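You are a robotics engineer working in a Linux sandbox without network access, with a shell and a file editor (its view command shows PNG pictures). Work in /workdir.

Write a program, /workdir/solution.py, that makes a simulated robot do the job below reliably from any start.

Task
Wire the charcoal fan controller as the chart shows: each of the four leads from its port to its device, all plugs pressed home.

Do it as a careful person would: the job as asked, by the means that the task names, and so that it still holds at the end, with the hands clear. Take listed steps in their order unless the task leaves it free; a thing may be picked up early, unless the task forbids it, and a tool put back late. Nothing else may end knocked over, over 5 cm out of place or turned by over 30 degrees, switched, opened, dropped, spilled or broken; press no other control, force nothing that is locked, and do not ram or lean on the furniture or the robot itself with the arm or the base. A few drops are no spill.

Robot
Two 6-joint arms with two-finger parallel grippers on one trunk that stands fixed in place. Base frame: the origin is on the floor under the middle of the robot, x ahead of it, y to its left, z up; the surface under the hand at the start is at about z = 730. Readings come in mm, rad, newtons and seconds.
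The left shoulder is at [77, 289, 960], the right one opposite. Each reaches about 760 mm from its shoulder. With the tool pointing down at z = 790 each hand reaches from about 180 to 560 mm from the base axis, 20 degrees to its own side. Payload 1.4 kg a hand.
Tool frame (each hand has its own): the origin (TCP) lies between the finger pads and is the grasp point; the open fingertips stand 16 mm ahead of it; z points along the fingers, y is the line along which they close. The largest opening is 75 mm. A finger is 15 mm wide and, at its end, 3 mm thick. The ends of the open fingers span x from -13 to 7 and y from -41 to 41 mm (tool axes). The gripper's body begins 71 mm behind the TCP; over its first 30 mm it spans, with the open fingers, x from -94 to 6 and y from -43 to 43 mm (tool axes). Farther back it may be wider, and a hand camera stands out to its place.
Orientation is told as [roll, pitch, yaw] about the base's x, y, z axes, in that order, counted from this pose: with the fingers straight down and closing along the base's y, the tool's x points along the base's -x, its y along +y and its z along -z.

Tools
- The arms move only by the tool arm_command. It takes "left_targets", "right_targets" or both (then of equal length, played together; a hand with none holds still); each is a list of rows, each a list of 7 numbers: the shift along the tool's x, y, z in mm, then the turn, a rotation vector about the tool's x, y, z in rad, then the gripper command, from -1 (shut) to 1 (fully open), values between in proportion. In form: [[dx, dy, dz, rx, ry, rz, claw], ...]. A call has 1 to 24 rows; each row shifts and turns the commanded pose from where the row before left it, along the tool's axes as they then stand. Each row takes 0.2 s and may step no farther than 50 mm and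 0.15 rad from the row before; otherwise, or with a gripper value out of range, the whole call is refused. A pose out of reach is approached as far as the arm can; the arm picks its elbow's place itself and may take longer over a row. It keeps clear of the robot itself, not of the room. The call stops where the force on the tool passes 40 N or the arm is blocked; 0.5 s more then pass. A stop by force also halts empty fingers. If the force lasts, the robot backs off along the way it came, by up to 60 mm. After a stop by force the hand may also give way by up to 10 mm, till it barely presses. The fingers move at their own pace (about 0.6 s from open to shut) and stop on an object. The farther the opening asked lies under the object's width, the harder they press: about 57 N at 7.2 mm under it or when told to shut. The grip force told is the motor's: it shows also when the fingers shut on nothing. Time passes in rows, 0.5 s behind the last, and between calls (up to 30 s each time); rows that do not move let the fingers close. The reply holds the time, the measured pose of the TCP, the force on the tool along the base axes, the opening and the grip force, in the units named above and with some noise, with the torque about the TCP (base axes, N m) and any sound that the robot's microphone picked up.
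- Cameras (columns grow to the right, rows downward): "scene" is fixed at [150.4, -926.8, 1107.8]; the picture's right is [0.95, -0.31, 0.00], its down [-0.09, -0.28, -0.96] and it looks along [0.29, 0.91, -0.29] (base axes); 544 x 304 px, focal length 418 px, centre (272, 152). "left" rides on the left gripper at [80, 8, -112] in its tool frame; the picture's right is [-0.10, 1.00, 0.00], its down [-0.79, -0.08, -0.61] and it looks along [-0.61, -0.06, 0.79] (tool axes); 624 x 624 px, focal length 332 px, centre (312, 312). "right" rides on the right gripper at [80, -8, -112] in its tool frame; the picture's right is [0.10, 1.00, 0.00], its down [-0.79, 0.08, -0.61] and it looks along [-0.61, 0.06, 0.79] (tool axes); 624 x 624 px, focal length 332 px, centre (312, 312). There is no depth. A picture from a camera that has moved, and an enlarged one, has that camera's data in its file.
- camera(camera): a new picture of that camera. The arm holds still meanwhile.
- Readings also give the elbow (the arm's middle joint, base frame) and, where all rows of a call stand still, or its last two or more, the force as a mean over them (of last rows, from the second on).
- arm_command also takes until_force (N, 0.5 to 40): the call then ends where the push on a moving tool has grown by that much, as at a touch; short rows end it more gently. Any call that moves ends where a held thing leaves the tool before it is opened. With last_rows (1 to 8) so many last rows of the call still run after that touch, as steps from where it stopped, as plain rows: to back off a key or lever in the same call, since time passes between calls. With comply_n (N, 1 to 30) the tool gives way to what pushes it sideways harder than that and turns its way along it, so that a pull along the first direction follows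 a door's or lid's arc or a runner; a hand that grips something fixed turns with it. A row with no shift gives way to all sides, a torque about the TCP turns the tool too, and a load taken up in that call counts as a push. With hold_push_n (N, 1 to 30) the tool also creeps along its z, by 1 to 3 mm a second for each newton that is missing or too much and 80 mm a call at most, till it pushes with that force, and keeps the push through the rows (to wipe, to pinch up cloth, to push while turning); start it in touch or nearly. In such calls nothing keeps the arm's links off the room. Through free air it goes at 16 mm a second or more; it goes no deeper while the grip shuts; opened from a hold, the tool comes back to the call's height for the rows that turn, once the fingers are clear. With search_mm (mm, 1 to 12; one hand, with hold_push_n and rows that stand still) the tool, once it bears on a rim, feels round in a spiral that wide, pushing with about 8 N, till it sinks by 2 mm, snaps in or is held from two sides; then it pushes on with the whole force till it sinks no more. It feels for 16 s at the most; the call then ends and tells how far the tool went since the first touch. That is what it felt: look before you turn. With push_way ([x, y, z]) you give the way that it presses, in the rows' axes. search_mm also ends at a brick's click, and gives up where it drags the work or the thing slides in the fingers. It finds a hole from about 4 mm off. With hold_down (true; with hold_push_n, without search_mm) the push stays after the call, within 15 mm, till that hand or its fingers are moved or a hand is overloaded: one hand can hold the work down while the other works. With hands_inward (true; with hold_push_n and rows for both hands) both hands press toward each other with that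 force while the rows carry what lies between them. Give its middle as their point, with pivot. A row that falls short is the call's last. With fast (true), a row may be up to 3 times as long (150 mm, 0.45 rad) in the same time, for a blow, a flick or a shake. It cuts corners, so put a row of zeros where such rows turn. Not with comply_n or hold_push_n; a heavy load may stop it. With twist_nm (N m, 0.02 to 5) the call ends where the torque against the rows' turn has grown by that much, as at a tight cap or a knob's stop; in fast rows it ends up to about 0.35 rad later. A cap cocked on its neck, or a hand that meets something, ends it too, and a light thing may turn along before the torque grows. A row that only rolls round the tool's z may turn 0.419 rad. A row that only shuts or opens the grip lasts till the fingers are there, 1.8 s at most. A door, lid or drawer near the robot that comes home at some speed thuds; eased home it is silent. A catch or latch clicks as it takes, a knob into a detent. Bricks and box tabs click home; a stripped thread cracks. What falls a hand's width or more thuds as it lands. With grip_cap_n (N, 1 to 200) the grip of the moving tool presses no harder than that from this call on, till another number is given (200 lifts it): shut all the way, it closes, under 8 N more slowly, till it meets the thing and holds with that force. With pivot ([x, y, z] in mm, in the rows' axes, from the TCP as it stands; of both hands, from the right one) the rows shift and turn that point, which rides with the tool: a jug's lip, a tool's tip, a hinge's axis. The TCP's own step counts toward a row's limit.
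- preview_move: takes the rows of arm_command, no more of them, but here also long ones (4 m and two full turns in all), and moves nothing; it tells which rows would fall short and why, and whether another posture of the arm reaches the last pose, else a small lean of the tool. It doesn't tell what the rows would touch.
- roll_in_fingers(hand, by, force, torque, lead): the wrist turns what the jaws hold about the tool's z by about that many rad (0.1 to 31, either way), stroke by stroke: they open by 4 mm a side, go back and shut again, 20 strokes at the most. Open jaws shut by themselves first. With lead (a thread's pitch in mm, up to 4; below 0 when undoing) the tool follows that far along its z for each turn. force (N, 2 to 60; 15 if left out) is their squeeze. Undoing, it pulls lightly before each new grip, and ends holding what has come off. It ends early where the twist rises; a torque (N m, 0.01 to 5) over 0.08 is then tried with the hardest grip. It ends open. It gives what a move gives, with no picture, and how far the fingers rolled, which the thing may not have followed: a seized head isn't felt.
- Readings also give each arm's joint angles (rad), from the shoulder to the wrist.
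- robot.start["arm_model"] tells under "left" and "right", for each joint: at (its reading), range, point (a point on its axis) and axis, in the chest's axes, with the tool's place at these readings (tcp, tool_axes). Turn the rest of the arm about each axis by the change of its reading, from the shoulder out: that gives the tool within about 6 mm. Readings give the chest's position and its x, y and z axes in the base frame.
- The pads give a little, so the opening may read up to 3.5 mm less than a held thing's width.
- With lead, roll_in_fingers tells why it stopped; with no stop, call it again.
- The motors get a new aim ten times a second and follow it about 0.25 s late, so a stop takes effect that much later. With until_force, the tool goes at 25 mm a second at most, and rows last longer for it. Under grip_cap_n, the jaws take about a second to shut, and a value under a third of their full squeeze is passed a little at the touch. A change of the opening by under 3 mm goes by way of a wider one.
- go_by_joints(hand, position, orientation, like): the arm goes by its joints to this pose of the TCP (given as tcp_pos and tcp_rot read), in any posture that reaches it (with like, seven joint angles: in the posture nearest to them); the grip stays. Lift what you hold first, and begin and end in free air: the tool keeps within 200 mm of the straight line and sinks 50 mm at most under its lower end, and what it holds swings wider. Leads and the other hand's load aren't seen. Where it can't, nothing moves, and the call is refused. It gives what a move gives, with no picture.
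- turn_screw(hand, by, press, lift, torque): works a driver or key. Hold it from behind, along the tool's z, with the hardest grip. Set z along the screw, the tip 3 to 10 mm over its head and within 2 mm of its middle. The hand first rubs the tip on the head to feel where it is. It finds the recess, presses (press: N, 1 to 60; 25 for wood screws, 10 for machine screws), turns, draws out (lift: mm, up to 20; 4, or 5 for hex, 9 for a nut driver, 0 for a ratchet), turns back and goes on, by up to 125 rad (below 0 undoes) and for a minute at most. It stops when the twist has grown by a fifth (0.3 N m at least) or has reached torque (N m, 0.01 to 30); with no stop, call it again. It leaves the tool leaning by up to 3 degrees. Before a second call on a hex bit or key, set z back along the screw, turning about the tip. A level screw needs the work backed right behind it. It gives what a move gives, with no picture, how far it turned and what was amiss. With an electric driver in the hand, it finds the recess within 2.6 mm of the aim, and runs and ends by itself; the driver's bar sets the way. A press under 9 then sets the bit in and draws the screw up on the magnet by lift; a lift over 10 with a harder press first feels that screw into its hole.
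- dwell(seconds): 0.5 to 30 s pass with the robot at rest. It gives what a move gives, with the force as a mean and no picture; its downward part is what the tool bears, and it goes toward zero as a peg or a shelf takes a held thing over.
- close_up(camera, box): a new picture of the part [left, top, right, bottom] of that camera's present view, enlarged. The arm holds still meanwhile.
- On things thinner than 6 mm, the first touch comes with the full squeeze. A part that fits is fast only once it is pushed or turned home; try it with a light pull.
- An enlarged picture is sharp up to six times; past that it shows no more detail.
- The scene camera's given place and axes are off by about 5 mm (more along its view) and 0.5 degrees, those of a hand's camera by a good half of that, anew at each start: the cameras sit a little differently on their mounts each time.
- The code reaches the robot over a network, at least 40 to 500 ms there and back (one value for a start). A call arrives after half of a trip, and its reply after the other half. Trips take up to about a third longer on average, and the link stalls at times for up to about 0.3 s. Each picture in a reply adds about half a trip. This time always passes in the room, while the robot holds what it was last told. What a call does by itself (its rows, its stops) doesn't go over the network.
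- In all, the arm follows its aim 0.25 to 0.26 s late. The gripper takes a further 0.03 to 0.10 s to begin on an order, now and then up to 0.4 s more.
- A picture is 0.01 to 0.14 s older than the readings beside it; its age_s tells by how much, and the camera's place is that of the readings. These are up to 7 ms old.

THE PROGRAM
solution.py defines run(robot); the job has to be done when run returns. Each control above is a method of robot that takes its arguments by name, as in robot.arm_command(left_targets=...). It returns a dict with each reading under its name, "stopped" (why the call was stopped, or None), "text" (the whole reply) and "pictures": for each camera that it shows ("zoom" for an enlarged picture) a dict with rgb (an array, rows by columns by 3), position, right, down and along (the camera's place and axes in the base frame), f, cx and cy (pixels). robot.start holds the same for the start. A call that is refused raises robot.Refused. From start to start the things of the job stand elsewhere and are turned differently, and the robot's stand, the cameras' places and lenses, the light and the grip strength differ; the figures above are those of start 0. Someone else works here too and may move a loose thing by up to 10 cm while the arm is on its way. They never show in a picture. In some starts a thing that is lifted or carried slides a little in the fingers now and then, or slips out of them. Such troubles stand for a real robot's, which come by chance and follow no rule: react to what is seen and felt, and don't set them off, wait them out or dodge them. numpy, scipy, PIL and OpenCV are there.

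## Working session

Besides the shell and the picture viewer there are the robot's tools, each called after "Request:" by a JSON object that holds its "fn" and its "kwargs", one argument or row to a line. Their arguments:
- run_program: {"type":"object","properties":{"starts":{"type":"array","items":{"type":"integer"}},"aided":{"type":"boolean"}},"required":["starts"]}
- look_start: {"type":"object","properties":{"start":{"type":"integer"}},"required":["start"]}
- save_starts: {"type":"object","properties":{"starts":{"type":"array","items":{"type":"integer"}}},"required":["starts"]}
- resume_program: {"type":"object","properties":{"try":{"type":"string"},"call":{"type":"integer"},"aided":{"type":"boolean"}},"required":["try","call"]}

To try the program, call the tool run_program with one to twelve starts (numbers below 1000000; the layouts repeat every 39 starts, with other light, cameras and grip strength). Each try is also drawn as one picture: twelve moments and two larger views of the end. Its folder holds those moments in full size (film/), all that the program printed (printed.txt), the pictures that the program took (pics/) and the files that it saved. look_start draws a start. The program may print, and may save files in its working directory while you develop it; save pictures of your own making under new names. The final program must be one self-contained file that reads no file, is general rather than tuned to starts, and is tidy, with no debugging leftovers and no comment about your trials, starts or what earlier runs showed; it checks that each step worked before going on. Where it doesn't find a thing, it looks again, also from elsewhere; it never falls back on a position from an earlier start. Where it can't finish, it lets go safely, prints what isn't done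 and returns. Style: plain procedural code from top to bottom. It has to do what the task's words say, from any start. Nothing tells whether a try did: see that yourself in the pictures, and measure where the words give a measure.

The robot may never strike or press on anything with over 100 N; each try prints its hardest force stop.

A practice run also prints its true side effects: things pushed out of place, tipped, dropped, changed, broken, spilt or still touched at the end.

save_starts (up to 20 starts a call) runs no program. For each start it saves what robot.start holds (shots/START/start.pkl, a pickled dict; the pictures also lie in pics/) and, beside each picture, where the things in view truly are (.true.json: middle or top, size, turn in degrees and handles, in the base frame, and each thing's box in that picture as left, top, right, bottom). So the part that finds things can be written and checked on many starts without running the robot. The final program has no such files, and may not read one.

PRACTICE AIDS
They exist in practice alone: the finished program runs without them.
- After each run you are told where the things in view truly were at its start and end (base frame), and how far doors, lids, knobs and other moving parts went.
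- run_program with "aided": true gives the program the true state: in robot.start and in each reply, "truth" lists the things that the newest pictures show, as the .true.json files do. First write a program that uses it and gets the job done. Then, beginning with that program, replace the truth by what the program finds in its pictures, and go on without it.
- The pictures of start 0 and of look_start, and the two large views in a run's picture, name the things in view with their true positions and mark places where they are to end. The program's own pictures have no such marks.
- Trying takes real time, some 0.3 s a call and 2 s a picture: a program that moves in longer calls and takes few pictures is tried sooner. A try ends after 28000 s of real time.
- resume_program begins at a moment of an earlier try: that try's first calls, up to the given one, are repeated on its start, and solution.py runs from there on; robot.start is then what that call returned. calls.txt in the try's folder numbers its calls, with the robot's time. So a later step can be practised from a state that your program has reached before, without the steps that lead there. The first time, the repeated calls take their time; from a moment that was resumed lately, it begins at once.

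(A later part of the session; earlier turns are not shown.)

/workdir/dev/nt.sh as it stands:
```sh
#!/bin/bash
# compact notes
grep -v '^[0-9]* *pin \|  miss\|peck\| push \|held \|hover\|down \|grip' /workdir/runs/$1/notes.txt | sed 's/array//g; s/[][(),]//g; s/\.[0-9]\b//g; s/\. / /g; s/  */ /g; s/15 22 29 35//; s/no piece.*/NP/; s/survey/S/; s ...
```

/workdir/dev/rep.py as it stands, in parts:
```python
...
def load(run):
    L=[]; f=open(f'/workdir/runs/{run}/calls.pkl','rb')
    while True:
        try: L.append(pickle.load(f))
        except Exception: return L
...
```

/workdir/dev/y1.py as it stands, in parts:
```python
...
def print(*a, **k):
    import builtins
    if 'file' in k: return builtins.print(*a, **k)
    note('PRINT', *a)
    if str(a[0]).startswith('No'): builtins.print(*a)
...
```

```bash
cd /workdir && cat dev/t13.py dev/t14.py dev/t12.py; python dev/t13.py 024_start25 118,135,203,221,238,256,562,564 4 380
```

```text
from rep import *
import sys
run=sys.argv[1]; idx=[int(a) for a in sys.argv[2].split(',')]
P=dict(pics(run)); ks=[min(P,key=lambda k:abs(k-i)) for i in idx]
sheet([P[k] for k in ks],int(sys.argv[3]),int(sys.argv[4]),labels=ks)
# cache calibrated survey views with truth
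from rep import *
import sol,sys
def cache(run):
    R=Replay(run); arms=[make_arm(R,n) for n in ('left','right')]
    views=[]; 
    allp=[(i,n,k,r) for i,(n,k,r) in enumerate(R.L) if n in('camera','close_up')]
    ncal=int(open(f'/workdir/runs/{run}/notes.txt').readline().split()[0])
    op={'left':75,'right':75}; out=[]
    class One:
        def camera(s,**k): return s.r
        def close_up(s,**k): return s.r
    one=One()
    for a in arms: a.robot=one
    for i,(n,k,r) in enumerate(R.L):
        if 'left_opening' in r:
            for a in arms: a.opening=r[a.name+'_opening']
        if n in('camera','close_up'):
            arm=arms[k['camera']=='right']; one.r=r
            v=shoot(arm,k.get('box')); v.i=i; v.truth=r.get('truth',[]); v.kind=n
            if i<=ncal: v.rings=find_rings(v); views.append(v)
            else: v.rgb=v.rgb.astype(np.uint8); out.append(v)
        if i==ncal:
            s=group_rings(views); s=adjust(arms,views,adjust(arms,views,s,50),4); bench=make_bench(s)
    for a in arms: a.robot=None; a.reply=None
    for v in views: v.rgb=v.rgb.astype(np.uint8)
    pickle.dump((arms,bench,views,out),open(f'/workdir/runs/{run}/views.pkl','wb'))
    print(run,bench.pose[:3,3],len(out))
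if __name__=='__main__':
    for run in sys.argv[1:]: cache(run)
from rep import *
import sys
run=sys.argv[1]; a,b=int(sys.argv[2]),int(sys.argv[3])
L=load(run)
for i in range(a,b):
    n,k,r=L[i]
    if n!='arm_command': print(i,n); continue
    h='left' if 'left_targets' in k else 'right'
    rows=np.array(k[h+'_targets'])
    print(i,h,len(rows),'sum',rows[:,:3].sum(0),np.round(np.degrees(rows[:,3:6].sum(0)),1),'pos',np.array(r[h+'_tcp_pos']),np.degrees(r[h+'_tcp_rot']),'F',np.array(r[h+'_wrist_force']),'q',np.round(r[h+'_joint angles'],2).tolist())
    t=r['text']
    extra=[l for l in t.split('\n') if not any(l.startswith(p) for p in ('time','left_','right_','chest','left joints','right joints'))]
    if extra: print('     ',' | '.join(extra)[:400])
```

View /workdir/view/t.png

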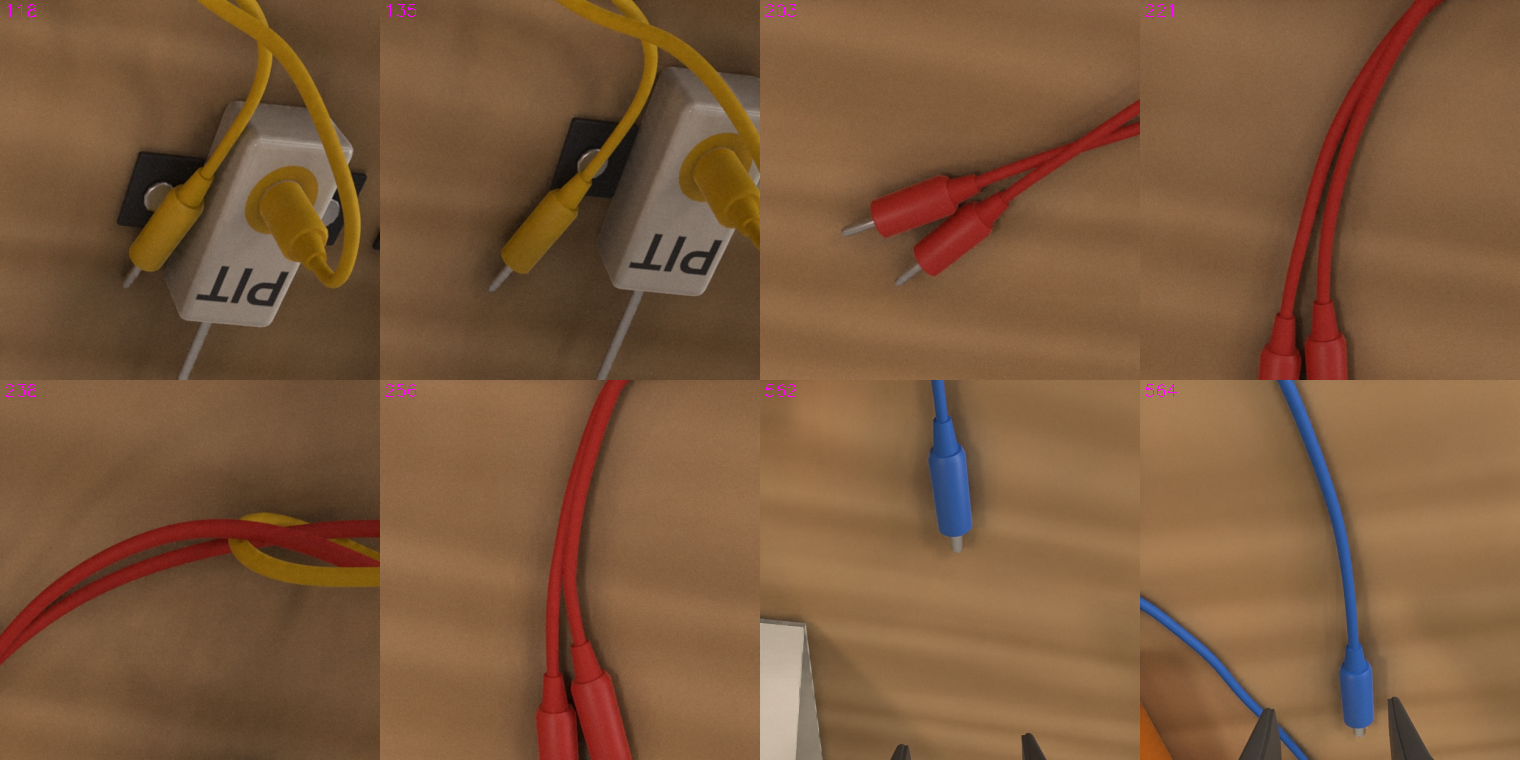

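```bash
cd /workdir && cat > dev/nt2.sh <<'EOF'
#!/bin/bash
# shorter notes: up to the first review
bash /workdir/dev/nt.sh $1 $2 $3 | sed -E "s/ \| [0-9]+ (ring|standing|inner|spot|laid) [^|]*[^| ]//g; s/'//g; s/ \| [0-9]+ room ([0-9]+)[.0-9]* tilt ([0-9]+|None)[^|]*[^| ]/ r\1 t\2/g; s/ \| [0-9]+ aim ([0-9.]+)[^|]*[^| ]/ a\1/g; s/ \| [0-9]+ pinched ([0-9]+) ([0-9]+)/ p\1,\2/g; s/home [0-9]+ //g; s/  +/ /g; s/PRINT (left|right) hand//g"
EOF
for s in 13 17 36; do echo "#### $s"; bash dev/nt2.sh 024_start$s | awk '/has come out/{c++} {print} c>=1{exit}'; done
```

```text
#### 13
 | 30 bench 386 -37 726 -0
32 == black device 22 t 55 | 36 S black 7 0.69 362 210 3 42 0.67 358 257 4 42 | 36 F 267 268 -15 30 97 -0 -1.15 a0.96 p2,2 | 46 F 208 277 -9 14 157 -0 -0.23 a0.71 p3,4 | 66 S black 11 0.63 137 353 -4 24 r24 t15 | 110 22 snap 15
115 == black port 22 t 166 | 121 S black 12 | 125 S black 2 | 128 S black 6 0.81 322 211 -13 60 | 128 F 81 214 -3 22 245 0 -0.61 a0.98 | 137 pinched 3 | 146 S black 9 0.62 240 222 -10 11 | 146 F 90 237 -12 22 157 0 -1.31 a0.96 p3,7 | 163 S black 7 0.58 239 224 -17 12 | 163 F 87 256 -8 6 169 0 -1 a0.96 p1,0 | 172 F 102 250 -40 14 153 -0 -1 a0.96 p3,5 | 188 S black 9 0.63 343 161 3 10 | 188 F 71 263 0 6 110 0 2.03 a1 p1,58 | 205 S black 20 0.58 228 252 -64 10 | 205 F 233 240 -64 30 -13.25 -0 -1.75 a0.96 p13,5 | 223 S black 8 0.65 143 311 -25 60 r10 t15 | 225 F 154 305 -25 6 -13.25 -0 -2.57 a0.96 | 234 pinched 13 | 243 S black 11 0.65 125 301 -134 32 | 243 F 116 291 46 6 -13.25 -78 -3.08 a1 p11,18 | 257  plug_in: no plug could be taken
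259 == black port 22 t 397 | 262 S black 15 0.67 148 313 -105 36 r51 t15 | 304 19 snap 13
309 == blue device 28 t 468 | 313 S blue 5 1 214 348 -39 60 1 260 397 -15 60 r60 t15 | 348 19 snap 15
353 == blue port 22 t 531 | 356 S blue 3 1 242 396 51 60 r60 t29 | 398 19 snap 12
406 == yellow device 22 t 610 | 410 S yellow 5 1 265 -174 11 18 0.98 256 -127 11 27 | 410 F 178 -220 49 22 105 0 -1.65 a0.97 p2,0 | 420 F 168 -232 48 14 121 0 -1.22 a1 p5,8 | 438 S yellow 4 1 150 -247 -1 10 0.94 116 -260 -2 10 | 438 F 163 -246 -1 14 -13.25 -0 -2.96 a0.99 p11,7 | 455 S yellow 4 1 131 -290 -8 12 1 125 -272 13 12 r12 t15 r12 t15 | 459 F 60 -319 34 6 81 0 -1.54 a0.72
469 == yellow device 22 t 697 | 473 S yellow 4 1 134 -290 -8 12 1 124 -271 12 13 r13 t15 r12 t15 | 477 F 146 -291 -8 6 -13.25 -0 -2 a0.62 p11,7 | 495 S yellow 4 1 126 -272 8 28 1 170 -298 -3 30 r28 t15 | 551 19 snap 14
556 == yellow port 22 t 807 | 559 S yellow 2 1 182 -279 -54 60 r60 t35 | 600 None False 0 | 610 19 snap 13
615 == red device 22 t 883 | 619 S red 4 1 137 -411 11 39 1 127 -363 11 39 r41 t15 | 653 19 snap 15
658 == red port 22 t 942 | 661 S red 2 1 149 -398 -55 60 r60 t15 | 704 19 snap 14 | 712 PRINT The black lead has come out of its device. | 713 PRINT The black lead has come out of its port. | 720 PRINT The red lead has come out of its device. | 723 PRINT The yellow lead has come out of its port.
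#### 17
 | 30 bench 387 -30 729 -0
32 == blue device 28 t 48 | 36 S blue 4 1 254 313 -14 41 1 242 266 -15 42 r42 t29 | 78 19 snap 11
83 == blue port 22 t 107 | 86 S blue 3 1 255 318 -12 60 r60 t29 | 131 19 snap 13
136 == black device 22 t 170 | 140 S black 5 0.81 155 354 29 44 0.73 179 310 25 44 r45 t15 | 183 19 snap 11
188 == black port 22 t 232 | 191 S black 4 0.79 155 351 41 60 r60 t15 | 233 19 snap 13
241 == yellow device 22 t 296 | 245 S yellow 4 1 239 -251 25 42 0.96 218 -208 25 41 r41 t22 | 282 19 snap 17
287 == yellow port 22 t 351 | 290 S yellow 2 1 237 -246 -6 60 r60 t22 | 330 None False 0 | 341 19 snap 15
346 == red device 22 t 417 | 349 S red 2 1 342 -371 27 52 | 349 F 224 -435 28 30 137 0 -0.53 a0.99 p3,4 | 367 S red 4 1 137 -313 2 37 1 245 -310 -20 60 r60 t29 | 410 26 snap 20
415 == red port 22 t 507 | 418 S red 2 1 142 -305 -31 60 r60 t15 | 460 19 snap 16 | 469 PRINT The black lead has come out of its port. | 480 PRINT The yellow lead has come out of its port.
#### 36
 | 30 bench 383 18 732 0
32 == yellow device 22 t 53 | 36 S yellow 5 1 213 -186 -10 26 1 222 -140 -10 13 | 36 F 121 -254 59 6 129 0 -1.45 a1 p3,7 | 52 S yellow 4 1 147 -269 -28 60 1 222 -143 -7 13 | 52 F 116 -222 1 6 153 -0 -1 a1 p3,7 | 70 S yellow 3 0.92 119 -245 -33 22 1 133 -278 -12 13 r23 t15 | 115 !! stopped in row 3 right hand: the arm was blocked; the commanded pose is now the measured one 526 -140 7 | 115 19 snap 12
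120 == yellow port 22 t 170 | 123 S yellow 2 0.94 148 -264 -56 60 r60 t15 | 173 19 snap 16
178 == red device 22 t 245 | 182 S red 3 1 197 -375 39 41 1 228 -413 38 39 r43 t15 | 224 19 snap 18
229 == red port 22 t 312 | 232 S red 2 1 230 -386 -48 60 r60 t29 | 284 None False 2 | 295 19 snap 16
303 == blue device 22 t 408 | 307 S blue 4 1 250 235 -30 28 1 274 276 -30 41 | 307 F 226 248 -30 22 29 -0 -2.12 a0.99 p3,5 | 324 S blue 4 1 143 288 12 60 1 273 280 -29 60 | 324 F 253 292 -29 30 25 -0 -1.76 a1 p1,49 | 340 S blue 5 1 145 344 -5 33 1 144 290 -12 47 r47 t15 | 374 19 snap 14
379 == blue port 22 t 513 | 382 S blue 3 1 155 336 55 60 r60 t15 | 425 19 snap 12
430 == black device 22 t 583 | 434 S black 6 0 126 396 -32 42 0.63 149 438 -28 41 r42 t15 | 472 19 snap 15
477 == black port 22 t 648 | 480 S black 4 0.94 159 428 47 60 r60 t15 | 520 19 snap 12 | 528 PRINT The red lead has come out of its device. | 529 PRINT The red lead has come out of its port. | 531 PRINT The yellow lead has come out of its port. | 534 PRINT The black lead has come out of its device. | 535 PRINT The black lead has come out of its port. | 537 PRINT The blue lead has come out of its port.
```

```bash
cd /workdir && (OMP_NUM_THREADS=1 PYTHONPATH=dev nohup python dev/t14.py 024_start25 024_start2 024_start13 024_start17 024_start36 024_start38 024_start18 024_start23 024_start8 024_start3 024_start4 024_start5 > /tmp/t14.log 2>&1 &); df -h /workdir | tail -1; du -sh runs
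```

```text
/dev/vda        252G   19G   63G  24% /
17G	runs
```

```bash
cd /workdir && for s in 38 18 23 8 3 4 5; do echo "#### $s"; bash dev/nt2.sh 024_start$s | awk '/has come out/{c++} {print} c>=1{exit}' | sed -E 's/ \| [0-9]+ PRINT The [a-z]+ lead has come out of its [a-z]+\./ X/g; s/ -?0 -?[0-9.]+ a/ a/g'; done
```

```text
#### 38
 | 37 bench 285 72 730 -0
39 == yellow device 22 t 79 | 42 S yellow 2 1 284 -223 -16 46 | 42 F 249 -214 -4 14 37 a1 p3,3 | 59 S yellow 3 1 147 -392 -42 58 1 295 -182 -3 43 | 59 F 222 -195 23 22 77 a0.97 p3,4 | 77 S yellow 3 1 147 -392 -45 60 0.98 141 -252 -20 51 r51 t15 | 115 None False 2 | 126 19 snap 16
131 == yellow port 22 t 237 | 134 S yellow 2 1 150 -388 -57 60 r60 t15 | 182 19 snap 15
187 == red device 22 t 330 | 190 S red 1 1 320 -295 29 60 | 190 F 186 -322 -13 6 141 a0.99 p2,52 | 208 S red 3 1 182 -294 -15 45 1 299 -323 7 60 | 208 F 260 -328 7 6 41 a0.98
217 == red device 22 t 385 | 220 S red 1 1 181 -292 -14 46 r45 t15 | 258 19 snap 17
263 == red port 22 t 462 | 266 S red 1 0 292 -316 -26 60 | 266 F 266 -298 -32 6 37 a0.97 p2,16 | 283 S red 1 1 141 -299 1 60 r60 t15 | 334 19 snap 17
342 == blue device 22 t 597 | 346 S blue 5 1 265 330 -19 41 1 250 285 -19 42 r42 t15 | 379 19 snap 12
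384 == blue port 22 t 671 | 387 S blue 3 1 267 312 5 60 r60 tNone | 389 F 245 306 30 6 25 a0.96
400 == blue port 22 t 700 | 403 S blue 3 1 263 322 26 60 r60 t15 | 438 19 snap 11
443 == black device 22 t 774 | 447 S black 5 0.73 179 364 6 42 0.73 184 317 6 42 r42 t15 | 483 19 snap 9
488 == black port 22 t 853 | 491 S black 3 0.81 183 358 38 60 r60 t15 | 532 22 snap 10 X X X X
#### 18
 | 30 bench 435 19 729 0
32 == yellow device 28 t 56 | 36 S yellow 4 1 166 -269 12 41 0.98 160 -222 13 19 r42 t22 | 85 19 snap 18
90 == yellow port 22 t 131 | 93 S yellow 3 1 163 -207 -33 10 | 93 F 48 -157 3 6 129 a0.99 p1,60
104 == yellow port 22 t 151 | 107 S yellow 2 1 158 -206 -28 10 | 107 F 50 -159 -3 6 121 a1
118 == yellow port 22 t 171 | 121 S yellow 3 0.98 159 -206 -28 10 | 121 F 39 -156 3 6 133 a1 p2,24 | 136 S yellow 2 1 73 -173 112 60 r21 t15 | 175 19 snap 16
180 == red device 34 22 29 35 t 261 | 184 S red 2 1 110 -377 -37 36 1 140 -345 -45 36 r36 t22 | 209  plug_in: a pose is out of reach
214 == red device 34 22 29 35 t 317 | 218 S red 4 1 97 -353 -75 28 1 145 -355 -35 51 r27 t22 | 246  plug_in: a pose is out of reach | 250 !! : row 1 row 1: the arm cant take that pose from this posture; short by 0 mm and 0.052 rad | 251  let_go: a move was out of reach
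253 == red device 34 22 29 35 t 378 | 257 S red 4 1 146 -358 -26 60 0.69 112 -330 89 10 | 257 F 158 -364 -26 22 -13.25 a0.93 p10,20 | 275 S red 4 1 135 -354 -21 60 0.85 111 -329 85 12 r60 t22 | 307  plug_in: a pose is out of reach
312 == red port 28 22 29 35 t 467 | 316 S red 2 0.87 121 -313 69 10 | 316 F 79 -296 -76 6 73 a0.97 p2,11 | 334 S red 4 0.96 121 -328 108 10 0.87 159 -290 121 10 | 334 F 152 -278 -59 22 -13.25 78 -2.37 a0.98 p10,21 | 353 S red 3 1 139 -330 62 10 | 353 F 145 -318 62 14 -13.25 a0.92 | 362 pinched 11 | 371 S red 2 1 117 -318 96 10 1 130 -328 42 10 | 371 F 115 -305 96 6 -13.25 a0.97 p11,22 | 390 S red 3 0.88 144 -335 61 10 0.62 118 -307 -50 56 r10 t22 | 392 F 126 -317 -50 6 -13.25 a0.91 | 400 pinched 14 | 409 S red 2 0.79 169 -341 169 10 0.62 177 -322 112 10 | 409 F 156 -338 -11 14 -13.25 78 -1.61 a0 p11,8 | 427 S red 3 0 119 -292 80 10 0.81 99 -292 116 10 | 427 F 93 -279 -64 6 -13.25 78 -1.68 a0.67 p11,8 | 441  plug_in: no plug could be taken
443 == red port 28 22 29 35 t 681 | 446 S red 1 | 448 S red 0 | 450 S red 0 | 453 S red 1 | 456 S red 1 | 458 S red 0 | 458 F 142 -251 75 22 110 a0.99 p1,60
470 == red port 28 22 29 35 t 722 | 473 S red 1 | 475 S red 0 | 477 S red 0 | 480 S red 1 | 483 S red 2 0.87 160 -334 93 10 | 483 F 142 -250 75 22 110 a0.99 p2,11 | 500 S red 1 0.77 60 -311 91 10 | 500 F 60 -297 91 6 -13.25 a0.89 p12,7 | 518 S red 4 0.88 125 -320 49 21 0.73 114 -281 -32 10 r22 t22 | 566 22 snap 18
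574 == blue device 28 t 884 | 578 S blue 3 1 152 259 27 41 1 130 302 28 10 r42 t15 | 617 19 snap 13
622 == blue port 22 t 952 | 625 S blue 2 0.96 129 305 26 55 r54 t15 | 671 19 snap 11
676 == black device 22 t 1027 | 681 S black 8 0.92 216 400 22 39 0.81 221 354 23 39 r40 t29 | 729 19 snap 15
734 == black port 22 t 1108 | 738 S black 6 0.75 215 397 36 60 r60 t35 | 799 19 snap 13 X
#### 23
 | 32 bench 335 71 730 0
34 == yellow device 22 t 53 | 38 S yellow 4 1 119 -276 -25 42 0.98 140 -233 -25 27 r29 t15 | 76 19 snap 17
81 == yellow port 22 t 112 | 84 S yellow 1 1 120 -278 -35 60 r60 t15 | 133 26 False | 142 None False 2 | 152 None False 0 | 169 None False 2 | 179 None False 0 | 202 26 False 8 | 211 None False 1 | 221 None False 1 | 231 None False 1 | 241 None False 1 | 248 None False 1 | 265 16 False 9 | 284 19 snap 17
289 == red device 22 t 342 | 293 S red 4 1 202 -393 -1 42 1 202 -345 0 41 r42 t15 | 338 19 snap 17
343 == red port 22 t 408 | 346 S red 2 1 207 -382 -49 60 r60 t15 | 390 19 snap 17
398 == blue device 22 t 478 | 402 S blue 4 1 147 286 -8 42 1 140 239 -9 28 | 402 F 116 241 -9 30 25 a1 p2,8 | 420 S blue 6 1 152 292 -16 18 1 144 318 4 18 r18 t15 | 467 19 snap 12
472 == blue port 22 t 572 | 475 S blue 3 1 159 286 36 60 r60 t15 | 508 19 snap 11
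513 == black device 22 t 624 | 517 S black 8 0.69 266 348 -18 42 0.65 282 394 -18 41 | 517 F 260 403 -18 30 25 a0.96 p2,24
530 == black device 22 t 647 | 534 S black 6 0.72 266 347 -19 29 0.67 275 382 -20 27 | 534 F 250 393 -23 22 29 a0 p5,0 | 544 F 216 405 -16 14 65 a0.96 p3,9 | 562 S black 7 0.65 171 282 -13 21 r21 t15 | 603 19 snap 11
608 == black port 22 t 747 | 611 S black 7 0.75 178 280 28 60 r60 t15 | 675 19 snap 10 X X X X 
#### 8
 | 30 bench 384 74 729 0
32 == yellow device 22 t 60 | 36 S yellow 3 0.98 253 -194 30 32 0 229 -153 30 10 | 36 F 151 -218 39 14 105 a1 p2,16 | 54 S yellow 4 0.94 178 -242 18 10 1 144 -235 4 12 r10 t15 | 56 F 190 -238 18 14 -13.25 a1 p11,5 | 74 S yellow 4 1 145 -231 3 28 1 177 -290 4 54 r28 t15 | 124 19 snap 18
129 == yellow port 22 t 197 | 132 S yellow 2 1 172 -282 -22 60 r60 t15 | 171 19 snap 16
176 == red device 28 22 29 35 t 264 | 180 S red 3 1 203 -406 15 41 1 190 -359 16 39 r41 t22 | 224 19 snap 20
229 == red port 28 22 29 35 t 343 | 232 S red 2 1 208 -392 -45 60 r60 t22 | 280 19 snap 18
288 == blue device 22 t 433 | 292 S blue 5 1 270 314 19 41 1 284 268 18 41 | 292 F 263 259 18 30 25 a1
302 == blue device 22 t 455 | 306 S blue 3 1 284 272 18 60 | 306 F 230 252 18 22 61 a1 p3,4 | 324 S blue 5 1 174 302 2 10 1 141 288 6 10 | 324 F 186 302 2 14 -13.25 a1 p11,21 | 341 S blue 5 1 139 340 1 45 1 142 288 6 45 r45 t15 | 381 19 snap 10
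386 == blue port 22 t 582 | 389 S blue 3 1 147 333 56 60 r60 t15 | 427 19 snap 11
432 == black device 22 t 653 | 436 S black 14 0 170 471 -15 30 0.65 156 424 -15 41 r44 t15 | 482 19 snap 11
487 == black port 22 t 732 | 490 S black 6 0.92 172 463 38 41 r42 t22 | 524 19 snap 11 X X X X X
#### 3
 | 32 bench 336 13 729 0
34 == red device 22 t 58 | 38 S red 3 0.98 317 -380 10 40 1 308 -334 11 39 | 38 F 246 -341 -1 22 65 a0.99
49 == red device 22 t 80 | 52 S red 1 1 317 -380 11 44 | 52 F 264 -393 18 30 57 a1 | 61 pinched 3 | 70 S red 4 1 140 -306 0 15 1 240 -311 -7 60 | 72 not seen r18 t15 | 118 19 snap 15
123 == red port 22 t 181 | 126 S red 2 0.81 235 -292 -30 60 | 128 not seen | 128 F 246 -298 -30 22 -13.25 a0.97 p11,15 | 144 S red 1 0.98 147 -290 -34 60 r60 t15 | 201 !! stopped in row 3 right hand: the arm was blocked; the commanded pose is now the measured one 334 69 803 | 201 19 False 9 | 222 !! stopped in row 3 right hand: the arm was blocked; the commanded pose is now the measured one 335 67 801 | 222 19 False 10 | 240 22 snap 17
245 == yellow device 22 t 348 | 249 S yellow 4 1 114 -374 16 25 0.96 123 -408 23 27 r26 t15 | 282 19 snap 14
287 == yellow port 22 t 411 | 290 S yellow 2 1 136 -392 -53 60 r60 t15 | 336 26 snap 15
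344 == blue device 22 t 490 | 348 S blue 4 1 137 353 12 10 1 147 306 12 32 r31 t15 | 396 19 snap 12
401 == blue port 22 t 567 | 404 S blue 3 1 139 350 43 16 r16 t15 | 447 19 snap 12
452 == black device 22 t 634 | 456 S black 6 0.81 161 323 14 27 0.69 154 288 9 28 r28 t15 | 496 19 snap 12
501 == black port 22 t 703 | 504 S black 4 0.69 159 316 19 60 r60 t15 | 544 19 snap 12 X X X X X X
#### 4
 | 32 bench 334 -29 729 0
34 == black device 22 t 52 | 38 S black 10 0.83 376 312 13 42 0.83 386 265 12 42 | 38 F 265 287 10 22 117 a0.94 p2,14 | 54 S black 5 0.87 384 267 8 60 0.79 179 346 -14 39 | 54 F 267 252 7 22 121 a0.97 p3,4 | 73 S black 12 | 79 S black 11 | 82 S black 1 | 88 S black 9 | 94 S black 13 | 97 S black 1 | 97 F 52 357 15 6 110 a1 p2,50
108 == black device 22 t 146 | 114 S black 9 | 120 S black 8 | 125 S black 3 | 131 S black 6 0.65 159 369 -6 10 | 131 F 116 375 -6 6 45 a0.92 p3,25 | 151 S black 11 0.69 193 415 -6 10 0.85 186 431 15 10 | 151 F 143 420 15 6 45 a1 p2,51 | 170 S black 8 | 175 S black 3 | 181 S black 4 | 185 S black 3 0.69 144 341 -10 10 | 185 F 116 345 -1 6 29 a1 p3,8 | 203 S black 12 | 209 S black 6 | 215 S black 5 | 220 S black 3 | 226 S black 11 0.61 94 181 0 10 | 226 F 166 421 0 6 110 a0.96 p16,5 | 246 S black 16 0.56 188 411 -11 10 | 246 F 97 415 21 6 97 a1 p3,5 | 266 S black 7 0.87 178 348 2 10 | 266 F 138 346 5 6 41 a0.95 p5,11 | 284 S black 7 0.79 170 431 -69 24 0.69 188 447 -12 24 r15 t15 | 320 19 snap 11
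325 == black port 22 t 416 | 328 S black 8 0.94 190 439 33 60 r60 t15 | 378 19 snap 13
383 == blue device 22 t 484 | 387 S blue 6 1 162 250 27 37 1 174 295 11 29 r39 tNone r29 t15 | 424 19 snap 12
429 == blue port 22 t 546 | 432 S blue 3 1 166 238 29 28 | 432 F 89 193 32 30 89 a0 | 434 F 60 172 42 6 125 a0.75 p2,18
447 == blue port 22 t 571 | 450 S blue 3 1 233 272 17 60 r60 t15 | 494 19 snap 13
502 == yellow device 22 t 641 | 506 S yellow 4 1 181 -231 -13 40 1 169 -276 -15 13 r42 t15 | 540 19 snap 17
545 == yellow port 22 t 698 | 548 S yellow 2 1 167 -280 -14 10 | 548 F 111 -259 -27 6 61 a1 p3,8 | 564 S yellow 2 1 176 -252 2 10 | 564 F 144 -252 2 6 33 a1 p2,51
576 == yellow port 22 t 739 | 579 S yellow 2 1 174 -252 6 10 | 579 F 150 -253 6 6 25 a0.91 p6,5 | 596 S yellow 2 0.98 143 -425 25 25 r32 t15 | 629 16 False 9 | 649 19 snap 13
654 == red device 22 t 842 | 658 S red 4 1 232 -298 -37 60 1 197 -364 -45 60 r60 t15 | 695 19 snap 17
700 == red port 22 t 904 | 703 S red 2 1 183 -353 -40 60 r60 t15 | 746 22 snap 14 X X X
#### 5
 | 32 bench 335 20 730 -0
34 == yellow device 22 t 54 | 38 S yellow 4 1 186 -245 -14 48 1 199 -298 -2 10 r48 t15 | 73 19 snap 16
78 == yellow port 22 t 112 | 81 S yellow 2 1 199 -298 -7 10 | 81 F 211 -299 -7 6 -13.25 a0.91 p11,19 | 98 S yellow 2 1 177 -251 -1 44 r44 t15 | 132 16 False 9 | 151 19 snap 16
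156 == red device 22 t 212 | 160 S red 4 1 210 -379 -19 47 1 247 -339 -27 42 r42 t15 | 196 19 snap 16
201 == red port 22 t 272 | 204 S red 2 1 209 -372 -48 60 r60 t15 | 261 22 snap 20
269 == blue device 22 t 357 | 273 S blue 5 1 204 245 -20 33 1 221 290 -20 42 r32 t29 | 308 19 snap 13
313 == blue port 22 t 414 | 316 S blue 4 1 223 282 30 60 r60 t15 | 353 19 snap 12
358 == black device 22 t 472 | 364 S black 8 | 367 S black 1 | 372 S black 4 0.63 345 315 -31 42 | 372 F 268 361 -28 22 93 a0.99 p3,5 | 389 S black 6 0.63 138 272 6 60 0.59 342 179 -2 10 r60 t15 | 425 19 snap 13
430 == black port 22 t 569 | 436 S black 9 | 442 S black 6 | 445 S black 1 | 448 S black 1 | 451 S black 13 0.92 347 360 23 60 | 451 F 266 317 29 22 93 a1 p2,16 | 467 S black 11 0.69 140 301 -3 60 r60 t15 | 504 19 snap 12 X X X X X
```

```bash
cd /workdir && cat /tmp/t14.log; grep -h "PRINT.*hand\|!!" runs/024_*/notes.txt | sed 's/^[0-9]* //' | cut -c1-130 | sed 's/\[.*//' | sort | uniq -c | sort -rn | head; grep -h "pinched\|laid\|leaves\|left the\|lost" runs/024_*/notes.txt | grep -v PRINT | awk '{printf "%s", ($2=="pinched"? "\n":" ") $2" "$3" "$4}' | sort -k2,2n | awk '{printf "%s/%s>%s/%s  ", $2,$3,($4=="laid"?$5:$4),($4=="laid"?$6:"")}' | fold -w 220; echo; awk '$1>=180 && $1<=215' runs/024_start18/notes.txt | cut -c1-170
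```

```text
Traceback (most recent call last):
  File "/workdir/dev/t14.py", line 2, in <module>
    from rep import *
  File "/workdir/dev/rep.py", line 1, in <module>
    import pickle,numpy as np,cv2,sys,os
ModuleNotFoundError: No module named 'cv2'
     17 PRINT right hand, plug_in: no plug could be taken
     11 PRINT right hand, plug_in: stopped in row 1 (right hand): the held thing left the tool; the commanded pose is now the measured one
     11 !! stopped in row 1 (right hand): the held thing left the tool; the commanded pose is now the measured  
      4 !! stopped in row 3 (right hand): the held thing left the tool; the commanded pose is now the measured  
      3 PRINT right hand, plug_in: stopped in row 3 (right hand): the held thing left the tool; the commanded pose is now the measured one
      3 PRINT right hand, plug_in: a pose is out of reach
      3 PRINT left hand, plug_in: stopped in row 1 (left hand): the held thing left the tool; the commanded pose is now the measured one
      3 PRINT left hand, plug_in: no plug could be taken
      3 !! stopped in row 3 (right hand): the arm was blocked; the commanded pose is now the measured one 
      3 !! stopped in row 1 (left hand): the held thing left the tool; the commanded pose is now the measured o 
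/>/  1.1/0.1>/  1.2/0.0>/  1.2/49.9>!!/  1.2/60.1>!!/  1.4/0.1>/  1.5/49.9>3.0/8.5  1.6/60.2>!!/  1.7/58.2>3.4/5.1  1.9/0.0>/  1.9/0.0>/  1.9/0.1>/  1.9/0.1>/  1.9/0.1>/  1.9/58.8>3.5/8.4  2.0/0.0>/  2.0/0.0>/  2.0/0.0>/
  2.0/0.0>/  2.0/0.0>/  2.0/0.1>/  2.0/0.1>/  2.0/0.1>/  2.0/0.1>/  2.0/0.1>/  2.0/0.1>/  2.0/0.1>!!/  2.0/0.2>/  2.0/0.2>/  2.0/0.2>/  2.0/0.3>/  2.0/0.4>/  2.0/0.7>!!/  2.0/0.8>/  2.0/3.0>2.5/5.0  2.1/0.1>/  2.1/0.1>/ 
 2.1/52.0>3.4/6.3  2.2/59.9>!!/  2.3/0.1>/  2.3/1.5>/  2.3/2.2>/  2.3/50.8>!!/  2.3/51.0>!!/  2.3/51.5>3.1/6.4  2.3/59.5>3.4/5.2  2.4/0.0>/  2.4/0.1>/  2.4/0.2>/  2.4/1.6>/  2.4/2.2>/  2.5/7.0>2.5/6.8  2.6/0.3>/  2.6/1.3
>/  2.6/24.2>!!/  2.6/35.7>2.6/35.5  2.6/9.7>!!/  2.7/1.0>/  2.7/1.6>/  2.7/11.1>2.7/11.1  2.7/11.9>2.7/11.5  2.7/14.4>2.7/14.3  2.7/15.6>!!/  2.7/16.1>2.7/17.1  2.7/16.8>2.7/16.3  2.7/18.3>!!/  2.7/21.4>2.7/20.8  2.7/24
.7>2.7/24.6  2.8/0.1>/  2.8/0.5>/  2.8/16.2>2.8/16.3  2.8/16.7>2.8/16.1  2.8/17.1>2.8/16.6  2.8/18.8>2.8/18.0  2.8/18.8>3.2/19.1  2.8/31.1>2.8/30.9  2.8/32.5>2.8/31.7  2.8/37.5>!!/  2.9/0.0>/  2.9/22.5>!!/  2.9/22.9>2.8/
22.1  2.9/24.5>2.9/23.4  2.9/30.8>3.8/8.1  2.9/8.5>2.9/8.7  3.0/22.6>/  3.0/3.5>3.4/4.1  3.0/5.2>3.0/5.0  3.0/5.5>3.0/5.5  3.0/6.4>3.2/7.6  3.0/7.1>3.0/6.7  3.0/7.2>3.0/6.6  3.0/7.8>3.5/10.7  3.1/13.1>!!/  3.1/25.0>3.1/2
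4.8  3.1/29.2>3.0/28.8  3.1/4.2>3.1/4.9  3.1/4.6>3.1/4.1  3.1/4.9>3.1/5.1  3.1/5.5>3.1/5.9  3.1/5.8>/  3.1/6.4>2.7/5.3  3.1/6.9>2.9/6.1  3.1/7.1>3.1/8.0  3.1/8.5>3.1/8.7  3.2/13.7>3.2/13.7  3.2/4.0>4.4/11.1  3.2/4.5>3.2/
4.6  3.2/4.8>3.2/4.2  3.2/5.0>3.2/4.6  3.2/5.0>3.2/5.2  3.2/5.7>3.2/5.1  3.2/6.2>3.2/5.5  3.2/6.3>3.2/5.9  3.2/7.2>3.5/9.0  3.2/7.3>3.2/6.8  3.2/8.2>3.2/6.7  3.2/8.3>3.2/7.9  3.2/9.0>3.2/9.9  3.2/9.2>3.2/9.5  3.4/3.5>3.1
/3.2  3.4/3.7>3.4/3.8  3.4/4.9>3.4/5.2  3.4/5.1>3.4/5.0  3.4/5.6>3.8/7.4  3.5/5.3>3.5/4.9  3.5/8.4>3.1/6.6  3.6/9.0>3.2/5.8  4.8/10.9>4.6/8.9  5.0/12.6>5.0/12.5  5.1/0.5>/  5.1/8.6>5.1/8.1  5.3/10.7>!!/  5.5/8.3>5.5/7.8 
 5.9/11.2>5.1/8.7  6.0/11.7>6.2/6.2  6.2/5.5>5.9/5.1  6.2/8.1>6.0/6.0  9.2/5.4>6.3/8.0  10.9/20.1>10.9/19.6  10.9/21.7>10.9/21.7  11.0/19.2>11.0/19.9  11.2/15.8>11.2/16.3  11.2/21.0>11.2/21.0  11.3/19.6>11.3/20.0  11.3/2
2.4>11.3/22.4  11.3/22.9>11.3/23.6  11.3/6.8>11.3/7.5  11.3/7.3>11.3/7.5  11.5/5.2>11.5/5.1  11.6/18.2>11.6/18.6  11.6/7.2>11.6/7.5  11.6/7.2>11.6/7.6  11.6/7.3>11.6/7.8  11.7/8.6>11.7/8.0  11.7/8.8>11.3/7.4  11.8/10.0>1
1.7/9.1  12.1/7.3>12.1/7.4  13.3/4.9>3.3/5.0  13.3/6.2>12.9/6.6  13.6/5.6>13.9/6.5  14.0/6.5>14.0/6.4  16.0/5.9>2.0/0.0  
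180 == ('red', 'device') 34 [22, 29, 35] t 261.6
184 survey red 2 [(1.0, array([ 110., -377.]), -37, 36), (1.0, array([ 140., -345.]), -45, 36)]
186 room 36.0 tilt 22 [ 139.9 -346.3    3.4]
192 down [2.2 1.8 0.7] 0.94 0.3 0.0
199 grip 7.2 [-27. -60.  36.] -68 34
202 push 2.3 9.4 (array([-2.6,  0.6,  9.4]), 28, 0.97)
204 push 2.9 7.5 (array([-2.8,  0.6,  9.5]), 32, 0.93)
207 held (array([-3. ,  0.6,  9.8]), 32, 0.97)
209     pin (array([-1.1,  0.2, 10.3]), 23, 0.94)
209 PRINT right hand, plug_in: a pose is out of reach
214 == ('red', 'device') 34 [22, 29, 35] t 317.1
```

```bash
cd /workdir && (cd dev && OMP_NUM_THREADS=1 nohup python t14.py 024_start25 024_start2 024_start13 024_start17 024_start36 024_start38 024_start18 024_start23 024_start8 024_start3 024_start4 024_start5 > /tmp/t14.log 2>&1 &) ; cat > dev/t26.py <<'EOF'
from rep import *
import sys,glob,re
# pinch episodes: openings / forces through the calls that follow
for run in sys.argv[1:]:
    notes=open(f'/workdir/runs/{run}/notes.txt').read().split('\n')
    ks=[int(l.split()[0]) for l in notes if ' pinched ' in l]
    bad=[int(l.split()[0]) for l in notes if '!!' in l and 'held thing' in l]
    if not bad: continue
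    L=load(run)
    for b in bad:
        k=max(x for x in ks if x<=b)
        out=[]
        for i in range(k-1,b+3):
            n,kw,r=L[i]
            if n!='arm_command': continue
            h='left' if 'left_targets' in kw else 'right'
            out.append('%d:%.1f/%.0f z%.1f%s'%(i,r[h+'_opening'],r[h+'_finger_force'],r[h+'_tcp_pos'][2],'!' if r['stopped'] else ''))
        print(run[-7:],' '.join(out))
EOF
cd dev && python t26.py 024_start18 024_start25 024_start38 024_start4 024_start8 024_start3 024_start23
```

```text
start18 100:20.7/0 z747.3 101:1.6/60 z747.2 102:3.1/9 z759.5! 103:24.2/0 z759.5 104:24.2/0 z866.1
start18 100:20.7/0 z747.3 101:1.6/60 z747.2 102:3.1/9 z759.5! 103:24.2/0 z759.5 104:24.2/0 z866.1 105:24.2/0 z927.2 108:20.3/0 z811.6 110:20.3/0 z767.6 111:20.3/0 z751.2 112:20.3/0 z750.4 113:20.3/0 z749.7 114:20.3/1 z747.0 115:20.3/0 z747.6 116:3.5/1 z747.7! 117:23.8/0 z747.6 118:23.8/0 z858.7
start18 466:20.7/0 z747.2 467:1.2/60 z747.4 468:3.1/5 z747.7! 469:24.2/0 z747.4 470:24.2/0 z843.7
start25 264:20.4/0 z746.6 265:2.2/60 z746.2 266:3.1/9 z749.4! 267:24.1/0 z749.6 268:24.1/0 z862.7
start25 355:21.0/1 z746.1 356:2.8/38 z746.0 357:2.6/38 z813.9 358:3.1/0 z882.0! 359:24.1/0 z881.6 360:24.1/0 z997.0
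start25 922:21.0/0 z751.4 923:2.8/19 z751.4 924:2.8/19 z840.8 925:2.8/19 z833.6 926:2.8/18 z752.4 927:29.6/0 z752.0 928:29.7/0 z855.3 929:29.7/0 z944.1 933:29.7/0 z960.0 939:29.7/0 z954.5 943:29.7/0 z962.3 948:29.7/0 z932.4 951:29.7/0 z910.2 953:20.7/0 z807.2 955:20.7/0 z762.7 956:20.5/0 z749.2 957:20.6/0 z750.2 958:20.6/0 z750.7 959:20.6/0 z748.6 960:20.6/0 z749.4 961:3.3/5 z749.9! 962:24.2/0 z749.9 963:24.3/0 z850.5
start38 198:20.8/0 z746.6 199:2.1/52 z746.3 200:3.4/6 z763.2 201:3.4/6 z761.0 202:3.4/6 z753.7 203:30.2/0 z752.3 204:30.2/0 z865.6 205:30.2/0 z968.0 209:20.4/0 z814.6 211:20.4/0 z771.6 212:20.4/0 z753.3 213:20.4/0 z746.5 214:20.4/0 z747.2 215:3.4/1 z747.0! 216:24.1/0 z747.6 217:24.1/0 z854.3
start38 274:20.8/0 z746.3 275:2.7/17 z746.2 276:2.7/16 z755.1 277:2.7/16 z756.0 278:2.7/16 z750.0 279:29.6/0 z749.2 280:29.6/0 z859.5 281:29.6/0 z965.2 284:29.6/0 z819.6 286:29.6/0 z762.7 287:29.6/0 z746.6 288:29.6/0 z747.1 289:29.6/0 z749.6 290:29.6/0 z746.1 291:29.6/0 z747.0 293:11.3/18 z746.9 294:11.3/17 z759.4 295:10.9/54 z760.2 296:10.9/53 z796.8 297:10.9/53 z785.6 298:10.9/53 z784.2 299:11.8/7 z785.1 300:11.8/7 z788.2 301:12.0/5 z791.8 303:12.0/4 z792.0 305:11.8/5 z792.9 307:12.0/4 z793.0 309:10.9/53 z793.3 310:10.9/53 z801.7 312:10.9/53 z845.0 314:10.9/53 z840.3 316:10.9/52 z818.7 317:10.9/52 z820.1 319:10.9/54 z813.6 320:10.9/53 z814.2 321:10.9/53 z814.1 322:10.9/53 z814.3 323:10.9/53 z810.9 324:10.9/53 z810.4 326:10.9/54 z814.2 327:10.9/54 z814.8 328:10.9/53 z814.0 329:10.9/53 z813.9 330:10.9/53 z810.2 331:10.9/53 z809.2 333:10.9/53 z801.0 334:10.9/53 z794.3 335:10.9/53 z797.1 336:10.9/53 z798.9 337:10.9/53 z797.8 338:23.9/0 z797.5 339:23.9/0 z896.8 340:23.9/0 z987.5 341:75.0/0 z955.7 343:75.0/0 z955.7 347:29.6/0 z824.8 349:29.6/0 z768.7 350:29.6/0 z751.2 351:29.6/0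 z750.8 352:29.6/0 z749.7 353:29.4/0 z744.9 354:29.6/0 z745.2 356:11.3/17 z745.1 357:11.3/17 z752.5 358:10.9/53 z755.9 359:10.9/53 z800.2 360:10.9/53 z787.1 361:10.9/53 z788.1 362:11.8/6 z788.8 363:11.8/5 z791.0 364:11.8/3 z794.0 366:10.7/53 z794.2 367:10.7/53 z801.5 369:10.7/53 z832.6 371:10.7/53 z810.4 372:10.7/53 z809.2 374:10.7/53 z806.9 375:10.7/53 z801.3 376:10.7/53 z801.0 378:10.7/53 z796.7 379:10.7/53 z790.9 380:10.7/53 z792.4 381:10.7/52 z793.3 382:10.7/53 z793.2 383:23.7/0 z793.5 384:23.7/0 z896.6 385:23.7/0 z959.3 388:29.8/0 z829.5 390:20.8/0 z817.5 392:20.8/0 z775.5 393:20.8/0 z756.8 394:20.8/0 z752.1 395:20.8/0 z745.3 396:20.8/0 z745.3 397:20.8/0 z745.9 398:3.1/6 z745.7! 399:24.1/0 z745.6 400:24.1/0 z852.5
_start4 104:20.3/0 z746.2 105:2.3/51 z746.1 106:3.5/2 z753.4! 107:24.6/0 z753.2 108:24.6/0 z863.1
_start4 442:20.7/0 z747.4 443:2.7/18 z747.3 444:2.7/19 z765.6 445:3.5/1 z767.3! 446:24.2/0 z767.2 447:24.2/0 z881.2
_start4 572:20.3/0 z746.7 573:2.3/51 z746.4 574:3.5/3 z749.4! 575:24.6/0 z749.4 576:24.6/0 z864.6
_start8 64:29.8/0 z751.7 65:11.5/5 z752.6 66:11.5/5 z768.0 67:11.5/5 z769.2 68:11.5/5 z768.0 69:29.5/0 z767.9 70:29.5/0 z895.7 71:29.5/0 z958.3 75:29.5/0 z833.1 77:29.5/0 z778.1 78:29.5/0 z759.4 79:29.5/0 z753.2 80:29.5/0 z753.8 81:29.5/0 z748.2 82:29.5/0 z749.2 84:29.5/0 z750.8 85:29.5/0 z750.5 86:29.5/0 z751.0 87:29.5/0 z752.1 88:29.5/0 z748.4 89:29.5/0 z749.2 91:11.5/7 z749.5 92:11.5/6 z759.3 93:10.8/60 z763.3 94:10.8/60 z795.7 95:10.8/60 z777.8 96:10.8/60 z778.3 97:11.5/7 z778.6 98:11.5/7 z779.4 99:11.5/5 z793.3 100:11.8/6 z793.6 102:11.8/6 z794.3 104:11.5/5 z794.7 106:10.8/60 z794.8 107:10.8/60 z802.8 109:10.8/61 z846.9 111:10.8/60 z847.9 113:10.8/60 z819.5 114:10.8/60 z812.2 116:10.8/60 z814.7 117:10.8/60 z812.6 118:10.8/60 z812.0 119:10.8/60 z811.9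 120:10.8/60 z809.0 121:10.8/60 z805.7 123:10.8/60 z797.6 124:10.8/60 z791.7 125:10.8/60 z794.7 126:10.8/60 z796.8 127:10.8/60 z795.7 128:23.8/0 z795.8 129:23.8/0 z901.5 130:23.8/0 z964.4 133:29.8/0 z828.0 135:29.8/0 z775.7 136:29.8/0 z756.4 137:29.8/0 z753.1 138:29.8/0 z748.0 139:29.8/0 z748.7 141:11.5/13 z748.6 142:11.5/13 z754.0 143:11.0/60 z756.4 144:11.0/60 z790.7 145:11.0/61 z774.7 146:11.0/60 z773.8 147:11.5/8 z773.8 148:11.8/6 z779.3 149:11.8/6 z792.1 151:11.8/6 z792.8 153:11.8/6 z793.1 155:10.8/60 z793.1 156:10.8/60 z804.8 158:10.8/59 z847.1 160:10.8/60 z822.9 161:10.8/60 z821.3 163:10.8/60 z818.4 164:10.8/60 z819.1 165:10.8/60 z818.5 166:10.8/60 z820.0 167:10.8/60 z816.9 168:10.8/60 z815.8 170:10.8/60 z806.6 171:10.8/60 z800.1 172:10.8/60 z802.5 173:10.8/60 z803.8 174:10.8/60 z802.9 175:23.8/0 z803.0 176:23.8/0 z912.5 177:23.8/0 z964.7 181:29.8/0 z837.0 183:29.8/0 z781.5 184:29.8/0 z760.8 185:29.8/0 z754.1 186:29.8/0 z753.7 187:29.8/0 z748.2 188:29.8/0 z749.5 190:11.5/13 z749.3 191:11.5/12 z753.2 192:10.8/60 z753.5 193:10.8/60 z792.4 194:10.8/60 z778.1 195:10.8/61 z783.7 196:11.5/8 z784.1 197:11.5/7 z777.7 198:11.5/6 z787.7 200:11.5/6 z787.7 202:11.8/5 z788.3 204:11.5/5 z788.2 206:11.8/6 z788.9 208:10.8/60 z789.4 209:10.8/60 z798.7 211:10.8/60 z839.7 213:10.8/60 z815.3 214:10.8/60 z817.8 216:10.8/60 z812.8 217:10.8/60 z812.6 218:10.8/61 z812.4 219:10.8/60 z815.3 220:10.8/60 z811.8 221:10.8/60 z808.2 223:10.8/60 z798.9 224:10.8/60 z792.0 225:10.8/60 z796.5 226:10.8/60 z799.4 227:10.8/60 z797.6 228:23.8/0 z797.9 229:23.8/0 z899.1 230:23.8/0 z965.6 233:29.8/0 z832.7 235:29.8/0 z778.5 236:29.8/0 z758.3 237:29.8/0 z755.4 238:29.8/0 z752.7 239:29.8/0 z749.3 240:29.8/0 z750.2 242:29.8/0 z754.1 243:29.8/0 z754.7 244:29.8/0 z749.1 245:29.8/0 z749.8 247:11.0/22 z749.4 248:11.0/22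 z754.4 249:10.8/60 z759.6 250:10.8/60 z886.6 251:10.8/60 z798.1 252:10.8/60 z782.5 253:10.8/60 z781.3 254:11.5/7 z780.3 255:11.5/8 z780.5 256:11.5/5 z789.2 258:11.5/5 z789.6 260:11.5/6 z789.9 262:10.8/60 z790.1 263:10.8/60 z799.3 265:10.8/60 z842.1 267:10.8/60 z845.1 269:10.8/60 z823.3 270:10.8/60 z823.2 272:10.8/60 z821.0 273:10.8/60 z820.0 274:10.8/60 z822.1 275:10.8/60 z822.1 276:10.8/60 z817.6 277:10.8/60 z817.0 279:10.8/60 z807.3 280:10.8/61 z801.5 281:10.8/60 z804.9 282:10.8/60 z807.5 283:10.8/60 z806.6 284:23.8/0 z807.1 285:23.8/0 z910.7 286:23.8/0 z991.1 287:75.0/0 z960.5 289:75.0/0 z959.0 293:21.0/0 z808.3 295:21.0/0 z768.6 296:21.0/0 z748.1 297:21.0/0 z747.7 298:21.0/0 z742.1 299:21.0/0 z742.9 300:3.2/5 z744.4! 301:24.2/0 z743.3 302:24.2/0 z839.5
_start8 565:20.8/0 z749.7 566:2.0/0 z749.5 567:21.0/0 z749.9 568:21.0/0 z820.6 570:21.0/0 z970.0 572:21.0/0 z966.5 574:21.0/0 z945.1 577:21.0/0 z965.6 579:21.0/0 z927.9 581:21.0/0 z921.7 583:21.0/0 z819.0 585:21.0/0 z815.8 587:21.0/0 z770.4 588:21.0/0 z753.0 589:21.0/1 z747.6 590:21.0/0 z748.2 591:3.5/1 z748.5! 592:23.8/0 z748.6 593:23.8/0 z866.3
_start8 770:20.5/0 z747.4 771:3.0/8 z747.4 772:3.0/8 z833.9 773:3.5/11 z845.5 774:3.5/11 z781.1 775:32.0/9 z778.0 776:31.2/5 z881.1 777:30.8/10 z910.1 783:29.2/2 z902.7! 784:23.8/1 z902.5 785:23.8/1 z925.4Traceback (most recent call last):
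  File "/workdir/dev/t26.py", line 11, in <module>
    k=max(x for x in ks if x<=b)
ValueError: max() iterable argument is empty
```

```bash
cd /workdir && cat /tmp/t14.log; awk '$1>=420 && $1<=545' runs/024_start2/notes.txt | grep -v "pin " | cut -c1-100 | tr '\n' '|' | sed 's/  */ /g' | cut -c1-2500; cd dev; python t13.py 024_start2 466,486,514,520,535,559,563,565 4 380
```

```text
421 down [ 2.5 -0.5 0.1] 1.0 1.4 0.0|428 grip 6.9 [ 58. -83. 36.] -74 22|431 push 2.3 10.2 (array([-1.1, -1.4, 7.6]), 14, 0.71)|433 push 2.9 9.2 (array([-1.5, -1.2, 8. ]), 17, 0.8)|435 push 3.5 8.3 (array([-1.6, -1.3, 7.8]), 19, 0.69)|437 push 4.1 6.7 (array([-2.4, -1.1, 8.6]), 25, 0.83)|440 held (array([-2.8, -1. , 9.4]), 26, 0.79)|442 held (array([-4. , -0.9, 8.8]), 32, 0.94)|447 hover 90 None None|455 hover 75 [-0.9 3.6 -1.8] [-1.1 3.3 -1.1]|461 peck [-0.2 0.6 -0.8]|462 miss [-0. 2.9] -0.2 True|468 peck [ 1.4 1.5 -0.4]|469 miss [-2.4 1.5] -1.1 False|470 home 5.6 16 False 5.6|472 miss [-6.8 0.1] -4.5 False|478 peck [ 0.4 -0.6 -0.7]|479 miss [-2.4 0.8] -0.9 True|480 home 6.4 16 False 6.4|482 miss [-7.9 -0.6] -4.7 False|488 peck [ 0. -1.4 -1.2]|489 miss [-3.9 -1.2] -1.8 False|490 home 7.4 16 False 7.4|500 hover 105 [-0.5 2.6 -1.2] [-2.2 4. -1.2]|505 peck [-0.3 0.5 -1.3]|506 miss [0.2 2.9] -1.4 True|512 peck [ 2.1 -1. -1.5]|513 miss [-2.2 -0.2] -4.3 True|518 home 8.4 26 False 20.0|528 hover 90 [-1.5 5.9 -3.8] None|534 peck [-0.7 -1.1 1.4]|535 miss [2.5 1.3] 2.3 False|539 home 4.5 26 snap 16.0|
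```

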